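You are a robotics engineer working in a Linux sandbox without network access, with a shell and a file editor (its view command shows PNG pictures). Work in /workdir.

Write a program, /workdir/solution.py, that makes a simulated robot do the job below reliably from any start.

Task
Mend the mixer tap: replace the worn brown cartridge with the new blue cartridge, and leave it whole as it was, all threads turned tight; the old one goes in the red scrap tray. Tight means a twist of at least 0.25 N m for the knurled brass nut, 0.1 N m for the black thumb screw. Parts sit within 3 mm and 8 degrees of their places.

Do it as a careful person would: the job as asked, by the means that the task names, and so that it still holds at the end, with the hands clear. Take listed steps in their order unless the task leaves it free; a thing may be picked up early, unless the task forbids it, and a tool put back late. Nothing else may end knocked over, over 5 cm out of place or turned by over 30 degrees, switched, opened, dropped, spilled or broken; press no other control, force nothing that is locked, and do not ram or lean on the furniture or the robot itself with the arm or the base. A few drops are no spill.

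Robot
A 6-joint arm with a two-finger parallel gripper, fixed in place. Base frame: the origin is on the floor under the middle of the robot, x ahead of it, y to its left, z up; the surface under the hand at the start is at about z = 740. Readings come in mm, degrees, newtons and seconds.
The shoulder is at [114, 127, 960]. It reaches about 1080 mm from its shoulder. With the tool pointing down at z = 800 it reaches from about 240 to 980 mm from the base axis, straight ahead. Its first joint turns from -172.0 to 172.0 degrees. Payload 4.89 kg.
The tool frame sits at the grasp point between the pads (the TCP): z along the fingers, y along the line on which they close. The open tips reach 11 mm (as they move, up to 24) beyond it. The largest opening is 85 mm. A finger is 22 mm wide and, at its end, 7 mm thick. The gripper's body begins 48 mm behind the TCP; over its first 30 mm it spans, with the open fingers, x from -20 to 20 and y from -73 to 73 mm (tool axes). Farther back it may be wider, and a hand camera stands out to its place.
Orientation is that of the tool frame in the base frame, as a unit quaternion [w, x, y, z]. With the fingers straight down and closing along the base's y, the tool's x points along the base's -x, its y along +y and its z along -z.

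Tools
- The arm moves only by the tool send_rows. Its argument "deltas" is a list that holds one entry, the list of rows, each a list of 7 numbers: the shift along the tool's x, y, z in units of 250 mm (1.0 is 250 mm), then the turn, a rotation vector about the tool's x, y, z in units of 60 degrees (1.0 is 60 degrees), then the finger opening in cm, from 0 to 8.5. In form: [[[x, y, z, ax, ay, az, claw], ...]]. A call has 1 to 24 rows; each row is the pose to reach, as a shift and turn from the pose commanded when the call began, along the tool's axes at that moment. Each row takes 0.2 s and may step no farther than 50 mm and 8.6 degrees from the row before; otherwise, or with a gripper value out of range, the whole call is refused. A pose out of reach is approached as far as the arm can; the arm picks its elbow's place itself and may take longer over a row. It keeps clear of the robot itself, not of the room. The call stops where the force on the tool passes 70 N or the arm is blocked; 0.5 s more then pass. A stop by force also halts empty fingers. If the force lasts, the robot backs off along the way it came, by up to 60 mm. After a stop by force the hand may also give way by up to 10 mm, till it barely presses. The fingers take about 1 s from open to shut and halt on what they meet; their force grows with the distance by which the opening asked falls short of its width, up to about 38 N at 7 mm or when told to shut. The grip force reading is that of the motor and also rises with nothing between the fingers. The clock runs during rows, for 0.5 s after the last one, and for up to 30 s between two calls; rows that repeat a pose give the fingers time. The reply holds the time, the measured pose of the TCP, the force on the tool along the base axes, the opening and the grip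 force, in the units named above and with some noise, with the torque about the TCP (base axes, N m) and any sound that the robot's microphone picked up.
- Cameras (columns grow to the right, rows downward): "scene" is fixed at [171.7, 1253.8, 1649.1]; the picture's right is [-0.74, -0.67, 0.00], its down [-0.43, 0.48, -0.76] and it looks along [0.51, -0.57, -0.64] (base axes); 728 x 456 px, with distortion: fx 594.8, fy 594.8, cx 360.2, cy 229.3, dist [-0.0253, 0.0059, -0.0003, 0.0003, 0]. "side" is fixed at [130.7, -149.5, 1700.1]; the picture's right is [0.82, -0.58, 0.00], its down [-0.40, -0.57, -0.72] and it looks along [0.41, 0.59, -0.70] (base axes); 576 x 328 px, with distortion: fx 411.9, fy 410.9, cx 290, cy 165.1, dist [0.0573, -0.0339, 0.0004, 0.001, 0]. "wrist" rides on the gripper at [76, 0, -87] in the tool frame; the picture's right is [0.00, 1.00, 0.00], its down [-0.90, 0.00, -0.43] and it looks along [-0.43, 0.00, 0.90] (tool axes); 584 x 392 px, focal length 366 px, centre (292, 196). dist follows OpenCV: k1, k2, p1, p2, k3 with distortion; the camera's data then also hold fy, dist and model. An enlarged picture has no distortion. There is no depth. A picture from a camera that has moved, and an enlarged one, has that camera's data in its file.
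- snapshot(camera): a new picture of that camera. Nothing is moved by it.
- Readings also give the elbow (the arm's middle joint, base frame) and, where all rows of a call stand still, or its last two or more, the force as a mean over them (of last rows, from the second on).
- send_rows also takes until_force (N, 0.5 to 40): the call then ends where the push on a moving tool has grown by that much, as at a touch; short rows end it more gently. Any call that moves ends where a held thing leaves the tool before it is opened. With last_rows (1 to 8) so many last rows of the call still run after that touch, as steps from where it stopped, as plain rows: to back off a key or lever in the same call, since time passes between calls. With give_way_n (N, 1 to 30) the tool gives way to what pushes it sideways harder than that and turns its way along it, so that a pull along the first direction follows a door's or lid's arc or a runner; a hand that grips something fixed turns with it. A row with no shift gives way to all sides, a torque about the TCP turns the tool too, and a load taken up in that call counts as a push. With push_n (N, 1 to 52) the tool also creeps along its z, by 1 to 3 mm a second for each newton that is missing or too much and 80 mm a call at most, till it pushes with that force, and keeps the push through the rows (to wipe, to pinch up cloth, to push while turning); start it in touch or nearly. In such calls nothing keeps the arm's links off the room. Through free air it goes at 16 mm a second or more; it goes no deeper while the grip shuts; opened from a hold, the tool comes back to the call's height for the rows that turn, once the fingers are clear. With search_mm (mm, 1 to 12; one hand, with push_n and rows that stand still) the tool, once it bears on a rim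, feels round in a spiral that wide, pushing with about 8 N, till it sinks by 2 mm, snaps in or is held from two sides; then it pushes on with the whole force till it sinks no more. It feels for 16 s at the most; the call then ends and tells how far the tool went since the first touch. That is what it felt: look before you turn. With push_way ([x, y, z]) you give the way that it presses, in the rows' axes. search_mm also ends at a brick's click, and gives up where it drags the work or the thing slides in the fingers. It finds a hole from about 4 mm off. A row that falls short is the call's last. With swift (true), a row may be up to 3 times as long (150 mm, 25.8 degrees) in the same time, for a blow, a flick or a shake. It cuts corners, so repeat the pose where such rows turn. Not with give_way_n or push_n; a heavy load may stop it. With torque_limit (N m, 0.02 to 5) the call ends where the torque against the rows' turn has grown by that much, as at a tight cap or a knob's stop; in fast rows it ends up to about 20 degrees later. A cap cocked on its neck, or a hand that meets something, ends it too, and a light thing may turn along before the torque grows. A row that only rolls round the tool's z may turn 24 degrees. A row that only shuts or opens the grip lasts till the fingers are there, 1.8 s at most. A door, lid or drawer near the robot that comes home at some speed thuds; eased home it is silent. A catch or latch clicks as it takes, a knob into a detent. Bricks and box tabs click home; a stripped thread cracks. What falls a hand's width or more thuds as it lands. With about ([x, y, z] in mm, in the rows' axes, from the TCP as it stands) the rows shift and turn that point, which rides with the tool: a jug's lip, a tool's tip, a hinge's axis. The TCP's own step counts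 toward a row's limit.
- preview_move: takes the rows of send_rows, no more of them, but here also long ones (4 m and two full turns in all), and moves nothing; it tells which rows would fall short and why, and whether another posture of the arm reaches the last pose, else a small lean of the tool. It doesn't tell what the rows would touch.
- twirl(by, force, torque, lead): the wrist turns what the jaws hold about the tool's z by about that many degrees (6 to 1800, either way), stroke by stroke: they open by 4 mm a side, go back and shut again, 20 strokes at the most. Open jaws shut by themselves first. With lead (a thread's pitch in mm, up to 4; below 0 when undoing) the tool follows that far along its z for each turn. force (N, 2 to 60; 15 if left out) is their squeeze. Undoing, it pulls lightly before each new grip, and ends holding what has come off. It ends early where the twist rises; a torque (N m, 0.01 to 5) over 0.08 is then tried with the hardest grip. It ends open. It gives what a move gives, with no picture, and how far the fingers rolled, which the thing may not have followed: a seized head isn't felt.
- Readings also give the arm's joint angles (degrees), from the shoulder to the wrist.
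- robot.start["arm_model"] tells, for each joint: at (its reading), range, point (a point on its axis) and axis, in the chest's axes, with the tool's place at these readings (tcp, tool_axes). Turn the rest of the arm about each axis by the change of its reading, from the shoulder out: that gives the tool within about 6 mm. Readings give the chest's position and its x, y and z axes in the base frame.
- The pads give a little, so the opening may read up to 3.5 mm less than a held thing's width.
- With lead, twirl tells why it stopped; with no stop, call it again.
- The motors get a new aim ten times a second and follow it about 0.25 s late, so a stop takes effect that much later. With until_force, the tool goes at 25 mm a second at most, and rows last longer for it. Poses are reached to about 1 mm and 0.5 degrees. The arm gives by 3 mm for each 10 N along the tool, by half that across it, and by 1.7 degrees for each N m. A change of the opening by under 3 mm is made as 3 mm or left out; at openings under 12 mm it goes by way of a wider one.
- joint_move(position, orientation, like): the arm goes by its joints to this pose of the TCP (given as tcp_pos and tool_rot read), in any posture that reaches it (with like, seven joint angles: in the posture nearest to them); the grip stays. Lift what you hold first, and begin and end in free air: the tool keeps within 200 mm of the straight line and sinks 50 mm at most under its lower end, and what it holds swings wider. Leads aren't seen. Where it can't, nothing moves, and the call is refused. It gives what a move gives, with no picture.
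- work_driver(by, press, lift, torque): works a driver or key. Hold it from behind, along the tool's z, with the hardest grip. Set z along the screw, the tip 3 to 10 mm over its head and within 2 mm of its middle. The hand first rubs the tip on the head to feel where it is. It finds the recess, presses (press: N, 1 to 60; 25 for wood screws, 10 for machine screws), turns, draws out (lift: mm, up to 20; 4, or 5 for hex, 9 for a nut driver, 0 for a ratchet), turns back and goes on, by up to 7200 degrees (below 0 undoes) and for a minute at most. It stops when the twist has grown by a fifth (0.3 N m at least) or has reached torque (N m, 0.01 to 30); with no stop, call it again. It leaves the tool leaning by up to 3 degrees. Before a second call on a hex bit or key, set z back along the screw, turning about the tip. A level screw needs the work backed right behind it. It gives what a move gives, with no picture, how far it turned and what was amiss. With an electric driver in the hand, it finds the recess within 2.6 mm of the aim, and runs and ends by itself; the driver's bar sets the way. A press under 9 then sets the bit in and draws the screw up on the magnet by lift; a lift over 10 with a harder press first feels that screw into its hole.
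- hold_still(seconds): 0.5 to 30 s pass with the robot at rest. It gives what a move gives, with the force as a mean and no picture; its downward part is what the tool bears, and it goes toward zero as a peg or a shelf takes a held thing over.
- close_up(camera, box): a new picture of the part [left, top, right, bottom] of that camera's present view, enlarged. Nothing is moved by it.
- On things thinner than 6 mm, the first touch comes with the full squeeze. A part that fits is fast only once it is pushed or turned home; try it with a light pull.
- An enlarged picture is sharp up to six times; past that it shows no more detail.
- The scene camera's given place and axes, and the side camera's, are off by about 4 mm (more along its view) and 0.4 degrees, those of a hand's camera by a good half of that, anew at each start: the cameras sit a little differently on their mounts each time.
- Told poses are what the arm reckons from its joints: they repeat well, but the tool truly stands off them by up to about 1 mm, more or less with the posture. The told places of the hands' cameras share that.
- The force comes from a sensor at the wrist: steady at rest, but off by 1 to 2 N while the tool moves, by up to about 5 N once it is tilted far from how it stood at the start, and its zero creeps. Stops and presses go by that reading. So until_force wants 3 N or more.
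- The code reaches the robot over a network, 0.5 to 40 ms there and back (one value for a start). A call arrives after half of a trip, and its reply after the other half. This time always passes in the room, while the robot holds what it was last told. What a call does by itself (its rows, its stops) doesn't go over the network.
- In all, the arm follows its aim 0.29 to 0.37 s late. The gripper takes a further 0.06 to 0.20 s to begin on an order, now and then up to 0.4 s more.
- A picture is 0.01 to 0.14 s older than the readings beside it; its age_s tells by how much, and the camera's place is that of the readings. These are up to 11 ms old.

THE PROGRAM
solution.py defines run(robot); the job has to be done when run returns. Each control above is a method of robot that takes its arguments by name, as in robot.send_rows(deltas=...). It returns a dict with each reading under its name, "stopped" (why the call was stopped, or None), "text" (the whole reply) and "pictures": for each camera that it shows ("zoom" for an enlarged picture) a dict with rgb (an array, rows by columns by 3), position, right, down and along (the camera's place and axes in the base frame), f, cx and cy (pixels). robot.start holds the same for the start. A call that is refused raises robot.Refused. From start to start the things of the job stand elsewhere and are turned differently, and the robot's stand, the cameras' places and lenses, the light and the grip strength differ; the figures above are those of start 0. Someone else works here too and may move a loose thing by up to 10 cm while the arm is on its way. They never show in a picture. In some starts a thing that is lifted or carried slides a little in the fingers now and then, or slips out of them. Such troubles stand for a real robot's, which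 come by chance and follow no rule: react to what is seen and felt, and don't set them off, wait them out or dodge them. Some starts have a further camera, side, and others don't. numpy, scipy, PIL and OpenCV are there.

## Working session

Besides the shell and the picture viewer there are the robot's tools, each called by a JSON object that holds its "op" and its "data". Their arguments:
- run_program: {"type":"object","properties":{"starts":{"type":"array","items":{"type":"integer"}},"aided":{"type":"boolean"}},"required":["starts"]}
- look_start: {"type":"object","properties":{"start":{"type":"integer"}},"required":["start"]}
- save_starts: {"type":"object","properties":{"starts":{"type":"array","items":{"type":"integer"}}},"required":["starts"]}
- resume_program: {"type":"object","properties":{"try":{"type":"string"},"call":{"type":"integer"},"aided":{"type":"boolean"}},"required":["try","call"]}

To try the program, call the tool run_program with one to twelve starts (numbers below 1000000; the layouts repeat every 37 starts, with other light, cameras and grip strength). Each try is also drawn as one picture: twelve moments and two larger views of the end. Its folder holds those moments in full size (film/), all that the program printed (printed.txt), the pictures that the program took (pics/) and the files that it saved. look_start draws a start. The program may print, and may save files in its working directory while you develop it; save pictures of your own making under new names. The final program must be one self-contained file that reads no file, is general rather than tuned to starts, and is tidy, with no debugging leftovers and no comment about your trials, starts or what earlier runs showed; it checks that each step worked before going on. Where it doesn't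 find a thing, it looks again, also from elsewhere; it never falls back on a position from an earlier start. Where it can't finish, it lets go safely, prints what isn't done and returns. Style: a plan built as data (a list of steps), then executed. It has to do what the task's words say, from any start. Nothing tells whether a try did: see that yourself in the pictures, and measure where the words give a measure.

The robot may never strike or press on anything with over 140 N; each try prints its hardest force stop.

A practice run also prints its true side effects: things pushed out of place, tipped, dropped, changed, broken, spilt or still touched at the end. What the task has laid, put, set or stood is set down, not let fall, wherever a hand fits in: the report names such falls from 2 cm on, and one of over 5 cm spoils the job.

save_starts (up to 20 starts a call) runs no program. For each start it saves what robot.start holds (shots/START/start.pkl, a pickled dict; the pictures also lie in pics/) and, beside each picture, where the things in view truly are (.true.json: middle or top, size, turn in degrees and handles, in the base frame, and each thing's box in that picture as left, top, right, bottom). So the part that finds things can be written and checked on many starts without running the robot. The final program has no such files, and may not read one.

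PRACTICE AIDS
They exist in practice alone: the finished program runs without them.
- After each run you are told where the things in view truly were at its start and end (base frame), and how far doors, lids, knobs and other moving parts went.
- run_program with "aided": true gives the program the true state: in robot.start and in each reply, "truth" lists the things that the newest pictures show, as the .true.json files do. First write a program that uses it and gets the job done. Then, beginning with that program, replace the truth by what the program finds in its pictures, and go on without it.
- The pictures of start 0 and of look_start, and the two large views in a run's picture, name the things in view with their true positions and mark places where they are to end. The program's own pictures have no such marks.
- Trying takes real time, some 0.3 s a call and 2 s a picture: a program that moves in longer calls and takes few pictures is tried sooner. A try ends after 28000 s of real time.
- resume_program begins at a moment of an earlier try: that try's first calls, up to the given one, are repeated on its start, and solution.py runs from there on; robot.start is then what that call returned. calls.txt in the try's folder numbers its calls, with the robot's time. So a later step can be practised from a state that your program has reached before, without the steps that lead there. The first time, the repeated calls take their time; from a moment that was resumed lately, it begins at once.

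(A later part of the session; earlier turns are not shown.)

```bash
cd /workdir && cat src/p1.py src/p2.py
```

```text
"""Mend the mixer tap: take it apart, swap the cartridge and build it up again.

Poses are 4 x 4 matrices in the base frame; lengths are in mm, angles in degrees.
A part's own frame lies in the middle of its foot, with z up and x towards the
spout, the lug or the lever's tail.
"""
from dataclasses import dataclass, field

import cv2
import numpy as np
from scipy.ndimage import map_coordinates
from scipy.optimize import least_squares
from scipy.spatial.transform import Rotation


class Trouble(Exception):
    """A step did not work."""


# ---------------------------------------------------------------- geometry

def shift(x=0.0, y=0.0, z=0.0):
    pose = np.eye(4)
    pose[:3, 3] = x, y, z
    return pose


def turn(x=0.0, y=0.0, z=0.0):
    pose = np.eye(4)
    pose[:3, :3] = Rotation.from_rotvec([x, y, z], degrees=True).as_matrix()
    return pose


def standing(xy, z, heading=0.0):
    return shift(xy[0], xy[1], z) @ turn(z=heading)


def pointing_down(xy, z, heading):
    """The tool's pose with the fingers down and the camera out towards heading."""
    return standing(xy, z, heading) @ turn(x=180)


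def at_height(pose, z):
    return shift(z=z - pose[2, 3]) @ pose


def inverse(pose):
    return np.linalg.inv(pose)


def apply(pose, points):
    return np.asarray(points, float) @ pose[:3, :3].T + pose[:3, 3]


def rotation_of(pose):
    return Rotation.from_matrix(pose[:3, :3]).as_rotvec(degrees=True)


def heading_of(pose):
    return np.degrees(np.arctan2(pose[1, 0], pose[0, 0]))


def lean_of(pose):
    return np.degrees(np.arccos(min(1.0, abs(pose[2, 2]))))


def xy_of(pose):
    return pose[:2, 3].copy()


def towards(heading):
    return np.array([np.cos(np.radians(heading)), np.sin(np.radians(heading))])


def wrap(angle, period=360.0):
    return (angle + period / 2) % period - period / 2


def norm(vector):
    return np.linalg.norm(vector, axis=-1)


# --------------------------------------------------------------------- arm

OPEN = 85.0
WRIST_LIMIT = 170.0
GIVE = 0.3  # mm that the arm yields along the tool for each newton


def finger_reach(gap):
    """How far the swinging fingertips stand beyond the TCP at this opening."""
    return np.sqrt(57.5 ** 2 - (gap / 2 - 5.7) ** 2) - 33.0


class Arm:
    """Moves the tool; aim is where the tool stands when nothing pushes on it."""

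    def __init__(self, robot):
        self.robot = robot
        self.sounds = []
        self.read(robot.start)
        self.aim = self.pose.copy()
        self.opening = min(OPEN, self.gap)
        self.zero = 0.0
        model = robot.start["arm_model"]
        points = np.array(model["point"]) + robot.start["chest position"]
        side = np.array(model["axis"][1])
        links = np.diff(points[[1, 3, 4]], axis=0)
        self.shoulder = np.array([*points[0, :2], points[1, 2]])
        self.length = norm(links - np.outer(links @ side, side)).sum()
        self.sideways = (points[6] - points[0]) @ side
        self.wrist_link = abs((points[6] - points[5]) @ model["axis"][5])
        self.hand_length = abs((self.pose[:3, 3] - points[5]) @ self.pose[:3, 2])

    def read(self, reply):
        w, x, y, z = reply["tool_rot"]
        self.pose = shift(*reply["tcp_pos"])
        self.pose[:3, :3] = Rotation.from_quat([x, y, z, w]).as_matrix()
        self.force = np.array(reply.get("mean force", reply["force"]))
        self.twist = reply["wrist_torque"][2]
        self.gap = reply["finger_gap"]
        self.wrist = reply["joint angles"][-1]
        self.stopped = reply["stopped"]
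        self.sounds += [line for line in reply["text"].splitlines() if line.startswith("heard")]
        return reply

    def posture(self, pose):
        """The reach to spare at this pose of the tool, and the last joint's angle there."""
        centre = pose[:3, 3] - self.hand_length * pose[:3, 2] - self.shoulder
        swing = np.arctan2(centre[1], centre[0]) - np.arcsin(min(1.0, self.sideways / norm(centre[:2])))
        side = np.array([-np.sin(swing), np.cos(swing), 0.0])
        link = np.cross(pose[:3, 2], side)
        link /= norm(link)
        spare = self.length - norm(centre - self.sideways * side - self.wrist_link * link)
        return spare, np.degrees(np.arctan2(link @ pose[:3, 1], -link @ pose[:3, 0]))

    def can_reach(self, pose, spare=3.0):
        left, wrist = self.posture(pose)
        return left > spare and abs(wrist) <= WRIST_LIMIT

    def with_wrist(self, pose, angle):
        """The same pose, rolled so that the last joint stands at this angle."""
        return pose @ turn(z=angle - self.posture(pose)[1])

    def send(self, steps, **options):
        """Runs rows, each given as a shift and a turn along the tool's axes."""
        rows = [[*map(float, np.divide(step, [250] * 3 + [60] * 3)), self.opening / 10] for step in steps]
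        self.read(self.robot.send_rows(deltas=[rows], **options))
        self.aim = self.aim @ shift(*steps[-1][:3]) @ turn(*steps[-1][3:])
        if self.stopped:
            if norm(rotation_of(inverse(self.aim) @ self.pose)) > 1.0:
                self.aim = self.pose.copy()
            self.aim[:3, 3] = self.pose[:3, 3]
            if not options:
                raise Trouble(f"the arm was {self.stopped}")

    def line(self, target, step=45.0, rest=0, **options):
        """Goes straight to target, by at most step mm a row; tells whether it got there."""
        while True:
            way = inverse(self.aim) @ target
            way = np.concatenate([way[:3, 3], rotation_of(way)])
            count = int(max(1, np.ceil(norm(way[:3]) / step), np.ceil(norm(way[3:]) / 8.0)))
            steps = [way * min(1.0, k / count) for k in range(1, count + rest + 1)]
            self.send(steps[:24], **options)
            if self.stopped or count <= 24:
                return not self.stopped

    def roll(self, angle, sink=0.0, step=24.0, **options):
        """Rolls the tool, clockwise seen from above, while it goes sink mm ahead."""
        count = int(max(1, np.ceil(abs(angle) / step)))
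        self.send([np.array([0, 0, sink, 0, 0, angle]) * k / count for k in range(1, count + 1)], **options)
        return not self.stopped

    def go(self, target, opening=None, **options):
        """Goes to target the way round that keeps the last joint within its range."""
        if opening is not None:
            self.opening = float(min(OPEN, opening))
        left = self.posture(target)[1] - self.wrist
        if abs(left) > 50:
            self.roll(left - np.sign(left) * 20)
        self.line(target, **options)

    def trim(self, target, point=(0, 0, 0), within=0.25):
        """Corrects the tool's place in free air, till this point of the tool is on target."""
        for _ in range(4):
            miss = apply(target, point) - apply(self.pose, point)
            twist = norm(rotation_of(inverse(self.pose) @ target))
            if norm(miss[:2]) < within and abs(miss[2]) < 2 * within and twist < 0.8:
                break
            if twist >= 0.8:
                self.aim = self.pose.copy()
                self.line(target)
            else:
                self.line(shift(*miss) @ self.aim)
        self.aim[:3, 3] = self.pose[:3, 3]

    def rise(self, height, **options):
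        return self.line(shift(z=height) @ self.aim, **options)

    def feel_down(self, z, step=1.5, force=4.0):
        """Lowers the tool to the height z at most; tells whether it touched on the way."""
        return not self.line(at_height(self.aim, z), step=step, until_force=force)

    def grip(self, opening):
        self.opening = float(min(OPEN, opening))
        self.send([np.zeros(6)])

    def rest(self):
        self.send([np.zeros(6)] * 2)

    def tare(self):
        self.rest()
        self.zero = self.force[2]

    def load(self, push, most):
        """Goes up or down, by most mm at the most, till the tool pushes so hard; tells whether it does."""
        gone = 0.0
        for _ in range(6):
            lack = push - (self.force[2] - self.zero)
            step = np.clip(gone + 1.1 * GIVE * lack, -most, most) - gone
            if abs(lack) < max(1.0, 0.12 * abs(push)) or abs(step) < 0.1:
                break
            self.rise(-step, step=2.5, rest=2)
            gone += step
        return abs(push - (self.force[2] - self.zero)) < max(1.0, 0.4 * abs(push))


# ------------------------------------------------------------------ shapes

class Shape:
    """A thing as the camera sees it: points along its edges, and the solids that hide them."""

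    def __init__(self, edges=(), solids=()):
        self.edges = np.reshape(edges, (-1, 2, 3))  # pairs of points, a short way apart
        self.solids = list(solids)                  # pose, round or not, low and high bounds

    def __add__(self, other):
        return Shape(np.concatenate([self.edges, other.edges]), self.solids + other.solids)

    def at(self, pose):
        return Shape(apply(pose, self.edges), [(pose @ own, *rest) for own, *rest in self.solids])

    def bulk(self):
        return Shape(solids=self.solids)

    def holds(self, points, margin=0.0):
        """Which of these points lie in the solids, grown by margin."""
        inside = np.zeros(points.shape[:-1], bool)
        for pose, is_round, low, high in self.solids:
            local = apply(inverse(pose), points)
            if is_round:
                local = np.stack([norm(local[..., :2]), local[..., 2]], -1)
            inside |= np.all((local > low - margin) & (local < high + margin), -1)
        return inside

    def seen_from(self, eye, others):
        """The edges that nothing hides from this place."""
        way = eye - self.edges[:, 0]
        steps = 0.8 * np.arange(1, 46) ** 1.5
        rays = self.edges[:, :1] + steps[:, None] * (way / norm(way)[:, None])[:, None]
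        hidden = (self + others).holds(rays, -0.1) & (steps < norm(way)[:, None] - 30)
        return self.edges[~hidden.any(1)]


def path(*corners, spacing=2.0):
    """Straight edges from corner to corner."""
    edges = []
    for start, end in zip(np.array(corners[:-1], float), np.array(corners[1:], float)):
        count = int(np.ceil(norm(end - start) / spacing))
        for k in range(count):
            point = start + (end - start) * (k + 1) / (count + 1)
            edges.append([point, point + 0.2 * (end - start) / norm(end - start)])
    return Shape(edges)


def frame(x0, x1, half, z, spacing=2.0):
    return path((x0, half, z), (x1, half, z), (x1, -half, z), (x0, -half, z), (x0, half, z), spacing=spacing)


def ring(radius, z, gap=0.0):
    """A round edge about the z axis, broken by gap degrees on either side of x."""
    angles = np.linspace(gap, 360 - gap, int(16 + 3 * radius), endpoint=False)[:, None] + [0, 0.5]
    return Shape(np.stack([*(radius * towards(angles)), np.full_like(angles, z)], -1))


def drum(radius, z0, z1, bore=-9.0):
    return Shape(solids=[(np.eye(4), True, np.array([bore, z0]), np.array([radius, z1]))])


def block(x0, x1, half, z0, z1):
    return Shape(solids=[(np.eye(4), False, np.array([x0, -half, z0]), np.array([x1, half, z1]))])


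def fingers(gap):
    """The room that the fingers take, in the tool's frame."""
    tip = finger_reach(gap)
    pad = block(-11.5, 11.5, 4.5, tip - 40, tip + 0.5).at(shift(y=gap / 2 + 4))
    link = block(-14, 14, 8, tip - 45, tip - 16).at(shift(y=gap / 2 + 10))
    knuckle = block(-20, 20, 16, -60, tip - 34).at(shift(y=gap / 2 + 16))
    finger = pad + link + knuckle
    return finger + finger.at(turn(z=180))


def hand_points(gap):
    """Points over the gripper and its camera, in the tool's frame."""
    tip = finger_reach(gap)
    levels = [(11, gap / 2 + 7, tip), (11, gap / 2 + 9, tip - 9), (14, gap / 2 + 18, tip - 18),
              (20, gap / 2 + 31, tip - 36), (20, gap / 2 + 31, -48), (40, max(45, gap / 2 + 31), -78)]
    slices = [grid((0, 0), (x, y), 7.0, z) for x, y, z in levels] + [grid((76, 0), 24, 8.0, -62)]
    return np.concatenate([points.reshape(-1, 3) for points in slices])


# ---------------------------------------------------------------- pictures

class View:
    """A picture with the pose of its camera; others is the hand in it."""

    def __init__(self, picture, others=Shape()):
        self.data = picture
        self.others = others
        self.told = shift(*picture["position"])
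        self.told[:3, :3] = Rotation.from_matrix(
            np.transpose([picture["right"], picture["down"], picture["along"]])).as_matrix()
        self.camera = self.told
        self.rgb = cv2.GaussianBlur(np.asarray(picture["rgb"], np.float32), (0, 0), 0.8)
        self.size = np.array(self.rgb.shape[1::-1])

    def project(self, points, camera=None):
        """The columns and rows at which these points are seen."""
        local = apply(inverse(self.camera if camera is None else camera), points)
        depth = np.maximum(local[..., 2], 1.0)
        x, y = local[..., 0] / depth, local[..., 1] / depth
        if "dist" in self.data:
            k1, k2, p1, p2, k3 = self.data["dist"]
            r2 = np.minimum(x * x + y * y, 2.0)
            grow = 1 + r2 * (k1 + r2 * (k2 + r2 * k3))
            x, y = (x * grow + 2 * p1 * x * y + p2 * (r2 + 2 * x * x),
                    y * grow + 2 * p2 * x * y + p1 * (r2 + 2 * y * y))
        f = self.data["f"]
        return np.stack([self.data["cx"] + f * x, self.data["cy"] + self.data.get("fy", f) * y], -1) - 0.5

    def scale(self, points):
        """Pixels to the mm at these points."""
        return self.data["f"] / np.maximum((points - self.camera[:3, 3]) @ self.camera[:3, 2], 1.0)

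    def shows(self, pixels, margin=2.0):
        return np.all((pixels > margin) & (pixels < self.size - 1 - margin), -1)

    def colours(self, points):
        """The colours at a grid of points; black where the picture doesn't show them."""
        pixels = self.project(points)
        return sample(self.rgb, pixels) * self.shows(pixels)[..., None]

    def outline(self, shape, pose):
        """The shape's edges in sight: their points in its own frame, their pixels and normals."""
        edges = shape.at(pose).seen_from(self.camera[:3, 3], self.others)
        pixels = self.project(edges)
        along = pixels[:, 1] - pixels[:, 0]
        normals = along[:, ::-1] * [1, -1] / (norm(along)[:, None] + 1e-9)
        return apply(inverse(pose), edges[:, 0]), pixels[:, 0], normals

    def grain(self, blur):
        """The clearness and doubled angle of the edge at each pixel, as a cosine and a sine."""
        roots = cv2.GaussianBlur(np.sqrt(self.rgb + 4), (0, 0), 0.4 * blur)
        dy, dx = (slope * max(blur, 2.0) for slope in np.gradient(roots, axis=(0, 1)))
        xx, yy, xy = (cv2.GaussianBlur((a * b).sum(-1), (0, 0), 0.5 * blur) for a, b in ((dx, dx), (dy, dy), (dx, dy)))
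        return np.stack([xx - yy, 2 * xy], -1) / (xx + yy + 0.1)[..., None]

    def edges_near(self, pixels, normals, window):
        """How far along each normal the best edge lies, within window pixels; and which have one."""
        steps = np.linspace(-1, 1, 25) * (window[:, None] + 1.5)
        pitch = steps[:, 1] - steps[:, 0]
        points = pixels[:, None] + steps[..., None] * normals[:, None]
        aside = normals[:, None, ::-1] * [1, -1]
        slope = sum(sample(self.rgb, points + 0.7 * normals[:, None] + k * aside)
                    - sample(self.rgb, points - 0.7 * normals[:, None] + k * aside) for k in (-2, 0, 2))
        left, middle, right = (norm(slope)[:, k:k + 23] / 3 for k in range(3))
        peaks = (middle >= left) & (middle > right) & (middle > 3.0)
        worth = peaks * np.sqrt(middle) * np.exp(-(steps[:, 1:-1] / window[:, None]) ** 2)
        best = np.arange(len(pixels)), worth.argmax(1)
        fine = 0.5 * (left - right)[best] / np.minimum((left - 2 * middle + right)[best], -1e-6)
        return steps[:, 1:-1][best] + np.clip(fine, -1, 1) * pitch, peaks.any(1)


def sample(image, pixels):
    return cv2.remap(image, pixels.astype(np.float32), None, cv2.INTER_LINEAR)


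def grid(centre, half, cell, z=0.0):
    """Points in a level rectangle; the first index runs along x."""
    xs, ys = (np.linspace(c - h, c + h, round(2 * h / cell) + 1) for c, h in zip(centre, np.broadcast_to(half, 2)))
    x, y = np.meshgrid(xs, ys, indexing="ij")
    return np.stack([x, y, np.full_like(x, z)], -1)


def tint(colours):
    """Green and blue against red, on a log scale: the same in light and shade."""
    logs = np.log(colours + 4.0)
    return logs[..., 1:] - logs[..., :1]


def nudge(values):
    return shift(*values[:3]) @ turn(*values[3:])


def scan(shape, pose, view, offsets, cell, turns=(0,), count=1):
    """Slides the shape by offsets and turns it; gives the poses that the picture bears out best."""
    grain = view.grain(max(1.0, cell * view.scale(pose[:3, 3])))
    offsets = offsets.reshape(-1, 1, 3)
    poses = [shift(*pose[:3, 3]) @ turn(z=angle) @ shift(*-pose[:3, 3]) @ pose for angle in turns]
    scores = np.zeros((len(poses), len(offsets)))
    for turned, score in zip(poses, scores):
        points, _, normals = view.outline(shape, turned)
        skip = 1 + len(points) * len(offsets) // 500000
        (x, y), points = normals[::skip].T, apply(turned, points[::skip])
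        for first in range(0, len(offsets) if len(points) else 0, 4000):
            seen = sample(grain, view.project(points + offsets[first:first + 4000]))
            agreement = seen[..., 0] * (x * x - y * y) + seen[..., 1] * (2 * x * y)
            score[first:first + 4000] = skip * (agreement - 0.3).sum(1)
    found, best = [], scores.max(0)
    while len(found) < count and np.isfinite(best).any():
        place = best.argmax()
        found.append(shift(*offsets[place, 0]) @ poses[scores[:, place].argmax()])
        best[norm(offsets[:, 0] - offsets[place]) < 12] = -np.inf
    return found


def fit(shape, pose, views, freedom, mount=(0,) * 6, windows=(1.5, 0.8, 0.5)):
    """Lays the shape's edges on those in the pictures.

    freedom and mount tell how far the pose and the camera may be off, as three shifts and three turns.
    Gives the pose, the camera's correction and the share of the edges that were found in their places.
    """
    spread = np.array([*freedom, *mount], float)
    free = spread > 0

    def unpack(values):
        every = np.zeros(12)
        every[free] = values * spread[free]
        return pose @ nudge(every[:6]), nudge(every[6:])

    def misses(values):
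        placed, error = unpack(values)
        return np.concatenate([((view.project(apply(placed, points), camera @ error) - pixels) * normals).sum(1)
                               for view, camera, points, pixels, normals in matches])

    def costs(values):
        return np.concatenate([np.arcsinh(misses(values)), 2 * values])

    cameras = [view.camera for view in views]
    values = np.zeros(free.sum())
    for window in windows:
        placed, error = unpack(values)
        matches, expected = [], 0
        for view, camera in zip(views, cameras):
            view.camera = camera @ error
            points, pixels, normals = view.outline(shape, placed)
            points, pixels, normals = (each[view.shows(pixels, 6)] for each in (points, pixels, normals))
            if len(points):
                scale = view.scale(apply(placed, points))
                offsets, found = view.edges_near(pixels, normals, np.maximum(window * scale, 1.5))
                weights = normals / np.hypot(0.4, 0.12 * scale)[:, None]
                matches.append((view, camera, points[found], (pixels + offsets[:, None] * normals)[found], weights[found]))
                expected += len(points)
            view.camera = camera
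        if expected < 20:
            return pose, np.eye(4), 0.0
        values = least_squares(costs, values, max_nfev=12).x
    return *unpack(values), (np.abs(misses(values)) < 2).sum() / expected


def find_board(views):
    """The pose of the green work board, with x away from the robot, or None."""
    cell = 5.0
    points = grid((600, 0), (600, 1100), cell, BOARD_Z)
    green = np.zeros(points.shape[:2], np.float32)
    for view in views:
        colours = view.colours(points)
        hue = tint(colours) - np.median(tint(view.rgb), (0, 1))
        seen = colours.sum(-1) > 30
        green += seen * np.where((hue[..., 0] > 0.17) & (hue[..., 1] < hue[..., 0] + 0.1), 1.0, -0.2)
    best, board = 0.25, None
    for heading in np.arange(-90, 90, 3.0):
        inside = np.abs(apply(turn(z=-heading), grid((0, 0), 340, cell))[..., :2]) < BOARD_HALF
        mask = inside.all(-1).astype(np.float32)
        cover = cv2.filter2D(green, -1, mask / mask.sum(), borderType=cv2.BORDER_CONSTANT)
        if cover.max() > best:
            best = cover.max()
            board = standing(points.reshape(-1, 3)[cover.argmax()], BOARD_Z, heading)
    return board
```

```bash
cd /workdir && cat src/p3.py src/p4.py
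```

```text
# ------------------------------------------------------------------- parts

TABLE_Z = 740.0
BOARD_Z = 749.0
BOARD_HALF = np.array([130.0, 305.0])
TRAVEL_Z = 930.0
TRAY_FLOOR = 4.0
ANY_SIDE = tuple(range(0, 360, 30))

# Tints against the board's green, each with its tolerance.
GREEN = ((0.0, 0.0), 0.09)
TAN = ((-0.285, -0.35), 0.09)
GREY = ((-0.18, -0.08), 0.12)
RED = ((-1.35, -1.3), 0.45)
BLUE = ((0.25, 0.9), 0.55)
BROWN = ((-0.42, -0.75), 0.25)
BRASS = ((-0.45, -1.5), 0.55)


@dataclass(eq=False)
class Part:
    name: str
    shape: Shape
    height: float
    paint: tuple
    turns: tuple = (0,)      # headings in which it looks different
    keyed: bool = False      # whether only a small lug tells its heading
    width: float = 0.0       # between the jaws
    pinch: float = 0.0       # height of the fingertips on it
    sides: tuple = ANY_SIDE  # headings of the tool that can take it
    seat: float = 0.0        # height of its foot on the tap
    entry: float = 0.0       # how far over its seat it begins to engage
    pitch: float = 0.0       # of its thread
    thread: float = 0.0      # how far over its seat the thread ends
    torque: float = 0.0      # N m to which it is tightened
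    rest: np.ndarray = field(default_factory=shift)  # its pose on a level top
    holder: object = None    # the part or the hand that carries it
    pose: np.ndarray = None  # in the holder's frame, else in the base frame


def make_parts():
    """The tap, with its parts fitted, then the new cartridge and the scrap tray."""
    everyway = tuple(range(0, 360, 10))
    spout = block(20, 112, 13, -16, 1) + path((30, 13, 0), (111, 13, 0), (111, -13, 0), (30, -13, 0), spacing=5)
    tap = Part("tap", frame(-53.4, 76.3, 64.8, 12.8, spacing=4) + block(-53, 76, 64.5, 0, 12.5)
               + ring(27.1, 17.9) + drum(26.5, 12, 17) + drum(23.9, 17, 78) + spout.at(shift(z=66) @ turn(y=-4.8))
               + ring(24, 78) + ring(16.5, 90, 14) + ring(13.9, 90, 17) + drum(16.4, 78, 90, 14),
               146, GREY, everyway)
    lug = (block(12, 15.4, 2.7, 8, 30.6) + path((12.4, 2.7, 30.6), (15.4, 2.7, 30.6), (15.4, -2.7, 30.6), (12.4, -2.7, 30.6), spacing=0.7)
           + path((15.4, 2.7, 30.6), (15.4, 2.7, 8), (15.4, -2.7, 8), (15.4, -2.7, 30.6), spacing=1.5))
    cartridge = (ring(12.5, 1.3, 14) + ring(12.5, 32, 14) + drum(12.5, 0, 32) + lug
                 + ring(9.1, 32) + ring(9.1, 41) + drum(9.1, 32, 41)
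                 + frame(-4, 4, 4, 42.5, spacing=1.3) + frame(-4, 4, 4, 57.6, spacing=1) + ring(1.85, 58) + block(-4, 4, 4, 42, 57.6))
    old, new = (Part(name, cartridge, 58, paint, everyway, keyed=True, width=8, pinch=44, sides=(90, 270, 0, 180), seat=72, entry=18)
                for name, paint in (("worn cartridge", BROWN), ("new cartridge", BLUE)))
    nut = Part("nut", ring(21, 25.3) + ring(19.9, 27) + ring(9.7, 27) + ring(21, 0.5) + drum(20.9, 0, 25.3, 9.7) + drum(19.8, 25, 27, 9.7),
               27, BRASS, width=41.5, pinch=7.5, seat=80, entry=10, pitch=1.5, thread=4.5, torque=0.33)
    cover = Part("cover", ring(22.6, 33.2) + ring(10.5, 36) + ring(24, 0.5) + drum(24, 0, 30, 10.5) + drum(22.5, 30, 33.2, 10.5),
                 36, GREY, width=48, pinch=11.5, seat=78, entry=28)
    tail = block(10, 88, 9.8, -5, 0) + path((20, 9.7, 0), (88, 9.7, 0), (88, -9.7, 0), (20, -9.7, 0), spacing=3)
    lever = Part("lever", ring(15.8, 16.3, 40) + ring(12.9, 19.1, 40) + drum(15.8, 0, 16.3) + drum(12.9, 16, 19)
                 + tail.at(shift(z=15.6) @ turn(y=-7.8)),
                 31, GREY, everyway, width=32, pinch=2.5, sides=(0, 180), seat=115, entry=15, rest=shift(z=4.4) @ turn(y=16))
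    screw = Part("thumb screw", ring(8, 22) + drum(8.8, 10, 20.3) + drum(7.9, 20, 22),
                 22, GREY, width=18, pinch=12.5, seat=124, entry=9, pitch=0.8, thread=3.0, torque=0.15)
    wall = block(47, 50, 50, 0, 20.2) + path((50.3, -38, 20.3), (50.3, 38, 20.3), spacing=4)
    tray = Part("scrap tray", sum((wall.at(turn(z=angle)) for angle in (90, 180, 270)), wall), 22, RED, tuple(range(0, 90, 6)))
    for part in (old, nut, cover, lever, screw):
        part.holder, part.pose = tap, shift(z=part.seat)
    return dict(tap=tap, old=old, nut=nut, cover=cover, lever=lever, screw=screw, new=new, tray=tray)


# ------------------------------------------------------- what is where

HAND = "hand"
SURE = 0.5  # the share of a thing's edges that must be found


class Bench:
    """Keeps track of where the things are, by looking with the hand's camera."""

    def __init__(self, robot):
        self.robot = robot
        self.arm = Arm(robot)
        self.parts = make_parts()
        self.tap, self.tray = self.parts["tap"], self.parts["tray"]
        self.lens = View(robot.start["pictures"]["wrist"])
        self.mount = inverse(self.arm.pose) @ self.lens.told
        self.error = np.eye(4)  # how the camera truly sits against its told place
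        self.board = None
        self.green = None

    def place_of(self, part):
        if part.holder is None:
            return part.pose
        return (self.arm.pose if part.holder is HAND else self.place_of(part.holder)) @ part.pose

    def attach(self, part, holder, place=None):
        """Notes that the part is now carried by holder, at this place in the base frame."""
        place = self.place_of(part) if place is None else place
        part.holder, part.pose = holder, np.eye(4)
        part.pose = inverse(self.place_of(part)) @ place

    def held(self):
        return next((part for part in self.parts.values() if part.holder is HAND), None)

    def loose(self):
        return [part for part in self.parts.values() if part.holder is None and part.pose is not None]

    def shape_of(self, part, without=None):
        """The part with all that it carries, in its own frame."""
        carried = [each for each in self.parts.values() if each.holder is part and each is not without]
        return sum((self.shape_of(each, without).at(each.pose) for each in carried), part.shape)

    def surroundings(self, part=None):
        """All that stands on the bench but this part."""
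        return sum((self.shape_of(each, part).at(each.pose) for each in self.loose() if each is not part), Shape())

    def in_the_way(self, part, tool):
        """What may hide the part from the camera, with the tool at this pose."""
        hand, held = fingers(self.arm.gap), self.held()
        if held not in (None, part):
            hand += self.shape_of(held).at(held.pose)
        return (hand.at(tool) + self.surroundings(part)).bulk()

    def floor_at(self, xy):
        on_board = np.all(np.abs(apply(inverse(self.board), [*xy, 0])[:2]) < BOARD_HALF)
        return BOARD_Z if on_board else TABLE_Z

    def matches(self, view, points, paint):
        """Where a grid of points shows this paint."""
        colours = cv2.GaussianBlur(view.colours(points), (0, 0), 0.7)
        return (norm(tint(colours) - self.green - paint[0]) < paint[1]) & (colours.sum(-1) > 20)

    def travel(self, target):
        """Goes over everything to the place above target, at travelling height."""
        arm = self.arm
        if arm.aim[2, 3] < TRAVEL_Z - 1:
            arm.line(at_height(arm.aim, TRAVEL_Z))
        arm.go(at_height(target, max(target[2, 3], TRAVEL_Z)), rest=1)

    def wide_view(self):
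        view = View(self.robot.snapshot(camera="wrist")["pictures"]["wrist"])
        view.camera = view.told @ self.error
        return view

    def focus(self, part):
        """The edges by which the part is measured, in the base frame."""
        edges = self.shape_of(part).edges
        return Shape(edges[norm(edges[:, 0, :2]) < (80 if part is self.tray else 30)]).at(self.place_of(part))

    def close_view(self, part):
        pixels = self.lens.project(self.focus(part).edges[:, 0], self.arm.pose @ self.mount @ self.error)
        middle = (pixels.min(0) + pixels.max(0)) / 2
        half = self.lens.size / 2 * np.clip(np.max((np.ptp(pixels, axis=0) + 40) / self.lens.size), 0.2, 1.0)
        middle = np.clip(middle, half, self.lens.size - half)
        box = [int(side) for side in (*(middle - half), *(middle + half))]
        view = View(self.robot.close_up(camera="wrist", box=box)["pictures"]["zoom"], self.in_the_way(part, self.arm.pose))
        view.camera = view.told @ self.error
        return view

    def viewpoints(self, part, target, wrist):
        """Poses of the tool from which most of the target's edges are in sight."""
        middle = target.edges[:, 0].mean(0)
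        whole = target + self.shape_of(part).at(self.place_of(part)).bulk() if part else target
        offsets = ((45, 0), (30, 55), (30, -55), (80, 0)) if self.held() else ((0, 0), (-50, 0), (-100, 0))
        for swing in (0, 60, -60, 120, -120, 180):
            above = self.arm.with_wrist(pointing_down(middle, TRAVEL_Z, 0), np.clip(wrap(wrist + swing), -160, 160))
            for x, y in offsets:
                tool = above @ shift(-x, -y)
                camera = tool @ self.mount
                seen = whole.seen_from(camera[:3, 3], self.in_the_way(part, tool))
                count = self.lens.shows(self.lens.project(seen[:, 0], camera), 10).sum()
                if self.arm.can_reach(tool) and count >= 0.75 * len(whole.seen_from(camera[:3, 3], Shape())):
                    yield tool
                    break

    def settle(self, part, pose, view, radius):
        """Fits a standing part near this pose; gives the better pose and how well it fits."""
        shape, cell = self.shape_of(part), max(0.6, 1.5 / view.scale(pose[:3, 3]))
        turns = (0, -4, 4, -8, 8) if len(part.turns) > 1 else (0,)
        pose, = scan(shape, pose, view, grid((0, 0), radius, cell), cell, turns)
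        if part.keyed and cell < 0.7:
            pose, = scan(shape, pose, view, grid((0, 0), 0.9, 0.3), 0.3, range(0, 360, 5))
        level = standing(xy_of(pose), pose[2, 3], 0)
        better, _, share = fit(shape.at(inverse(level) @ pose), level, [view], (3, 3, 0.3, 0, 0, 5 * (len(turns) > 1)),
                               windows=(2 * cell, cell, 0.5))
        return better @ inverse(level) @ pose, share

    def is_painted(self, part, pose, view):
        """Whether the part's colour shows where it would be at this pose."""
        points = apply(pose, view.outline(self.shape_of(part), pose)[0] * [0.85, 0.85, 0.85])
        return len(points) > 0 and self.matches(view, points[None], part.paint).mean() > 0.15

    def spot(self, part, view, centre, half):
        """Searches a wide picture for a loose part, within half of centre; tells whether it is there."""
        view.others = self.in_the_way(part, self.arm.pose)
        guesses = [] if part.pose is None else [part.pose]
        for widely in (False, True):
            if widely:
                points = grid(centre, half, 3.0, BOARD_Z + 0.6 * min(part.height, 45))
                likely = cv2.blur(self.matches(view, points, part.paint).astype(np.float32), (11, 11)) > 0.15
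                for other in self.loose():
                    if other not in (part, self.tray):
                        likely &= norm(points[..., :2] - xy_of(other.pose)) > (60 if other is self.tap else 20)
                if not likely.any():
                    return False
                middle = points[likely].mean(0)
                pose = standing(middle, BOARD_Z, 0 if part.pose is None else heading_of(part.pose)) @ part.rest
                guesses = scan(self.shape_of(part), pose, view, points[likely] - middle, 3.0, part.turns, count=4)
                guesses = [shift(z=self.floor_at(xy_of(guess)) - BOARD_Z) @ guess for guess in guesses]
            fits = [self.settle(part, guess, view, 9) for guess in guesses]
            fits = [(pose, share) for pose, share in fits if share > SURE and self.is_painted(part, pose, view)]
            if fits:
                part.pose = max(fits, key=lambda found: found[1])[0]
                return True
        return False

    def review(self, view):
        """Follows the loose things that a wide picture should show, in case one was moved."""
        for part in self.loose():
            view.others = self.in_the_way(part, self.arm.pose)
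            _, pixels, _ = view.outline(self.shape_of(part), part.pose)
            whole = self.shape_of(part).at(part.pose).seen_from(view.camera[:3, 3], Shape())
            if view.shows(pixels, 6).sum() > 0.75 * len(whole):
                before = part.pose
                if self.spot(part, view, xy_of(before), 130) and norm(xy_of(part.pose) - xy_of(before)) < 4:
                    part.pose = before

    def overlook(self, aside=0.0, swing=0.0):
        """Takes a picture of the whole board from high up."""
        middle, heading = apply(self.board, [0, aside, 0])[:2], heading_of(self.board) + 180
        poses = (pointing_down(middle + back * towards(heading), 1100, heading + swing) for back in range(110, 900, 10))
        self.travel(next(pose for pose in poses if self.arm.can_reach(pose)))
        return self.wide_view()

    def search(self, *parts):
        """Looks the whole bench over for these loose parts, from one place after another."""
        for aside, swing in ((0, 0), (-150, -20), (150, 20)):
            view = self.overlook(aside, swing)
            if self.green is None:
                self.green = np.median(tint(view.colours(apply(self.board, grid((0, 0), BOARD_HALF - 20, 8)))), (0, 1))
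            parts = [part for part in parts if not self.spot(part, view, xy_of(self.board), (270, 400))]
            if not parts:
                return view
        raise Trouble(f"the {parts[0].name} is nowhere to be seen")

    def locate(self, part, wrist=0.0):
        """Measures where a loose part stands, from close by; follows it if it was moved."""
        for _ in range(4):
            before = part.pose
            for tool, _ in zip(self.viewpoints(part, self.focus(part), wrist), range(2)):
                self.travel(tool)
                self.review(self.wide_view())
                if norm(xy_of(part.pose) - xy_of(before)) > 25:
                    break
                view = self.close_view(part)
                pose, share = self.settle(part, part.pose, view, 6)
                if share > SURE and self.is_painted(part, pose, view):
                    part.pose = pose
                    return view
            else:
                self.search(part)
        raise Trouble(f"the {part.name} can't be made out")

    def inspect(self, part):
        """Measures how a held or fitted part sits, from where the hand is; tells whether it was made out."""
        view, shape, place = self.close_view(part), self.shape_of(part), self.place_of(part)
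        upright = self.arm.pose if part.holder is HAND else np.eye(4)
        pivot = shift(*apply(place, [0, 0, part.pinch + 6])) @ turn(*rotation_of(upright))
        shape, spin = shape.at(inverse(pivot) @ place), 4 * (len(part.turns) > 1)
        best = 0.0
        for lean in (0, -6, 6, -12, 12):
            guess, = scan(shape, pivot @ turn(y=lean), view, grid((0, 0), 1.5 if best == 0 else 9, 0.5), 0.5)
            pose, _, share = fit(shape, guess, [view], (4, 1, 4, 1.5, 6, spin), windows=(2, 1.5, 1, 0.7, 0.5))
            if share > best:
                best, found = share, pose
            if best > SURE + 0.15:
                break
        if best > SURE:
            self.attach(part, part.holder, found @ inverse(pivot) @ place)
        return best > SURE

    def calibrate(self):
        """Finds how the camera sits on the hand, from pictures of the tap taken all round."""
        tap, views, places = self.tap, [], []
        shape = self.shape_of(tap)
        for wrist in (-120, 0, 120):
            self.travel(next(self.viewpoints(tap, self.focus(tap), wrist)))
            views += [self.wide_view(), self.close_view(tap)]
            views[-2].others = views[-1].others
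            places += scan(shape, tap.pose, views[-1], grid((0, 0), 18, 0.8), 0.8)
        middle = np.mean([place[:3, 3] for place in places], 0)
        drift = np.mean([(middle - place[:3, 3]) @ view.camera[:3, :3] for place, view in zip(places, views[1::2])], 0)
        for view in views:
            view.camera = view.camera @ shift(*drift)
        pose, error, share = fit(shape, standing(middle, BOARD_Z, heading_of(tap.pose)), views, (3, 3, 0, 0, 0, 3),
                                 (4, 4, 6, 0.5, 0.5, 0.5), windows=(3, 2, 1.5, 1, 0.7, 0.5, 0.5))
        if share < SURE + 0.1:
            raise Trouble("the pictures of the tap don't agree")
        tap.pose, self.error = pose, self.error @ shift(*drift) @ error
```

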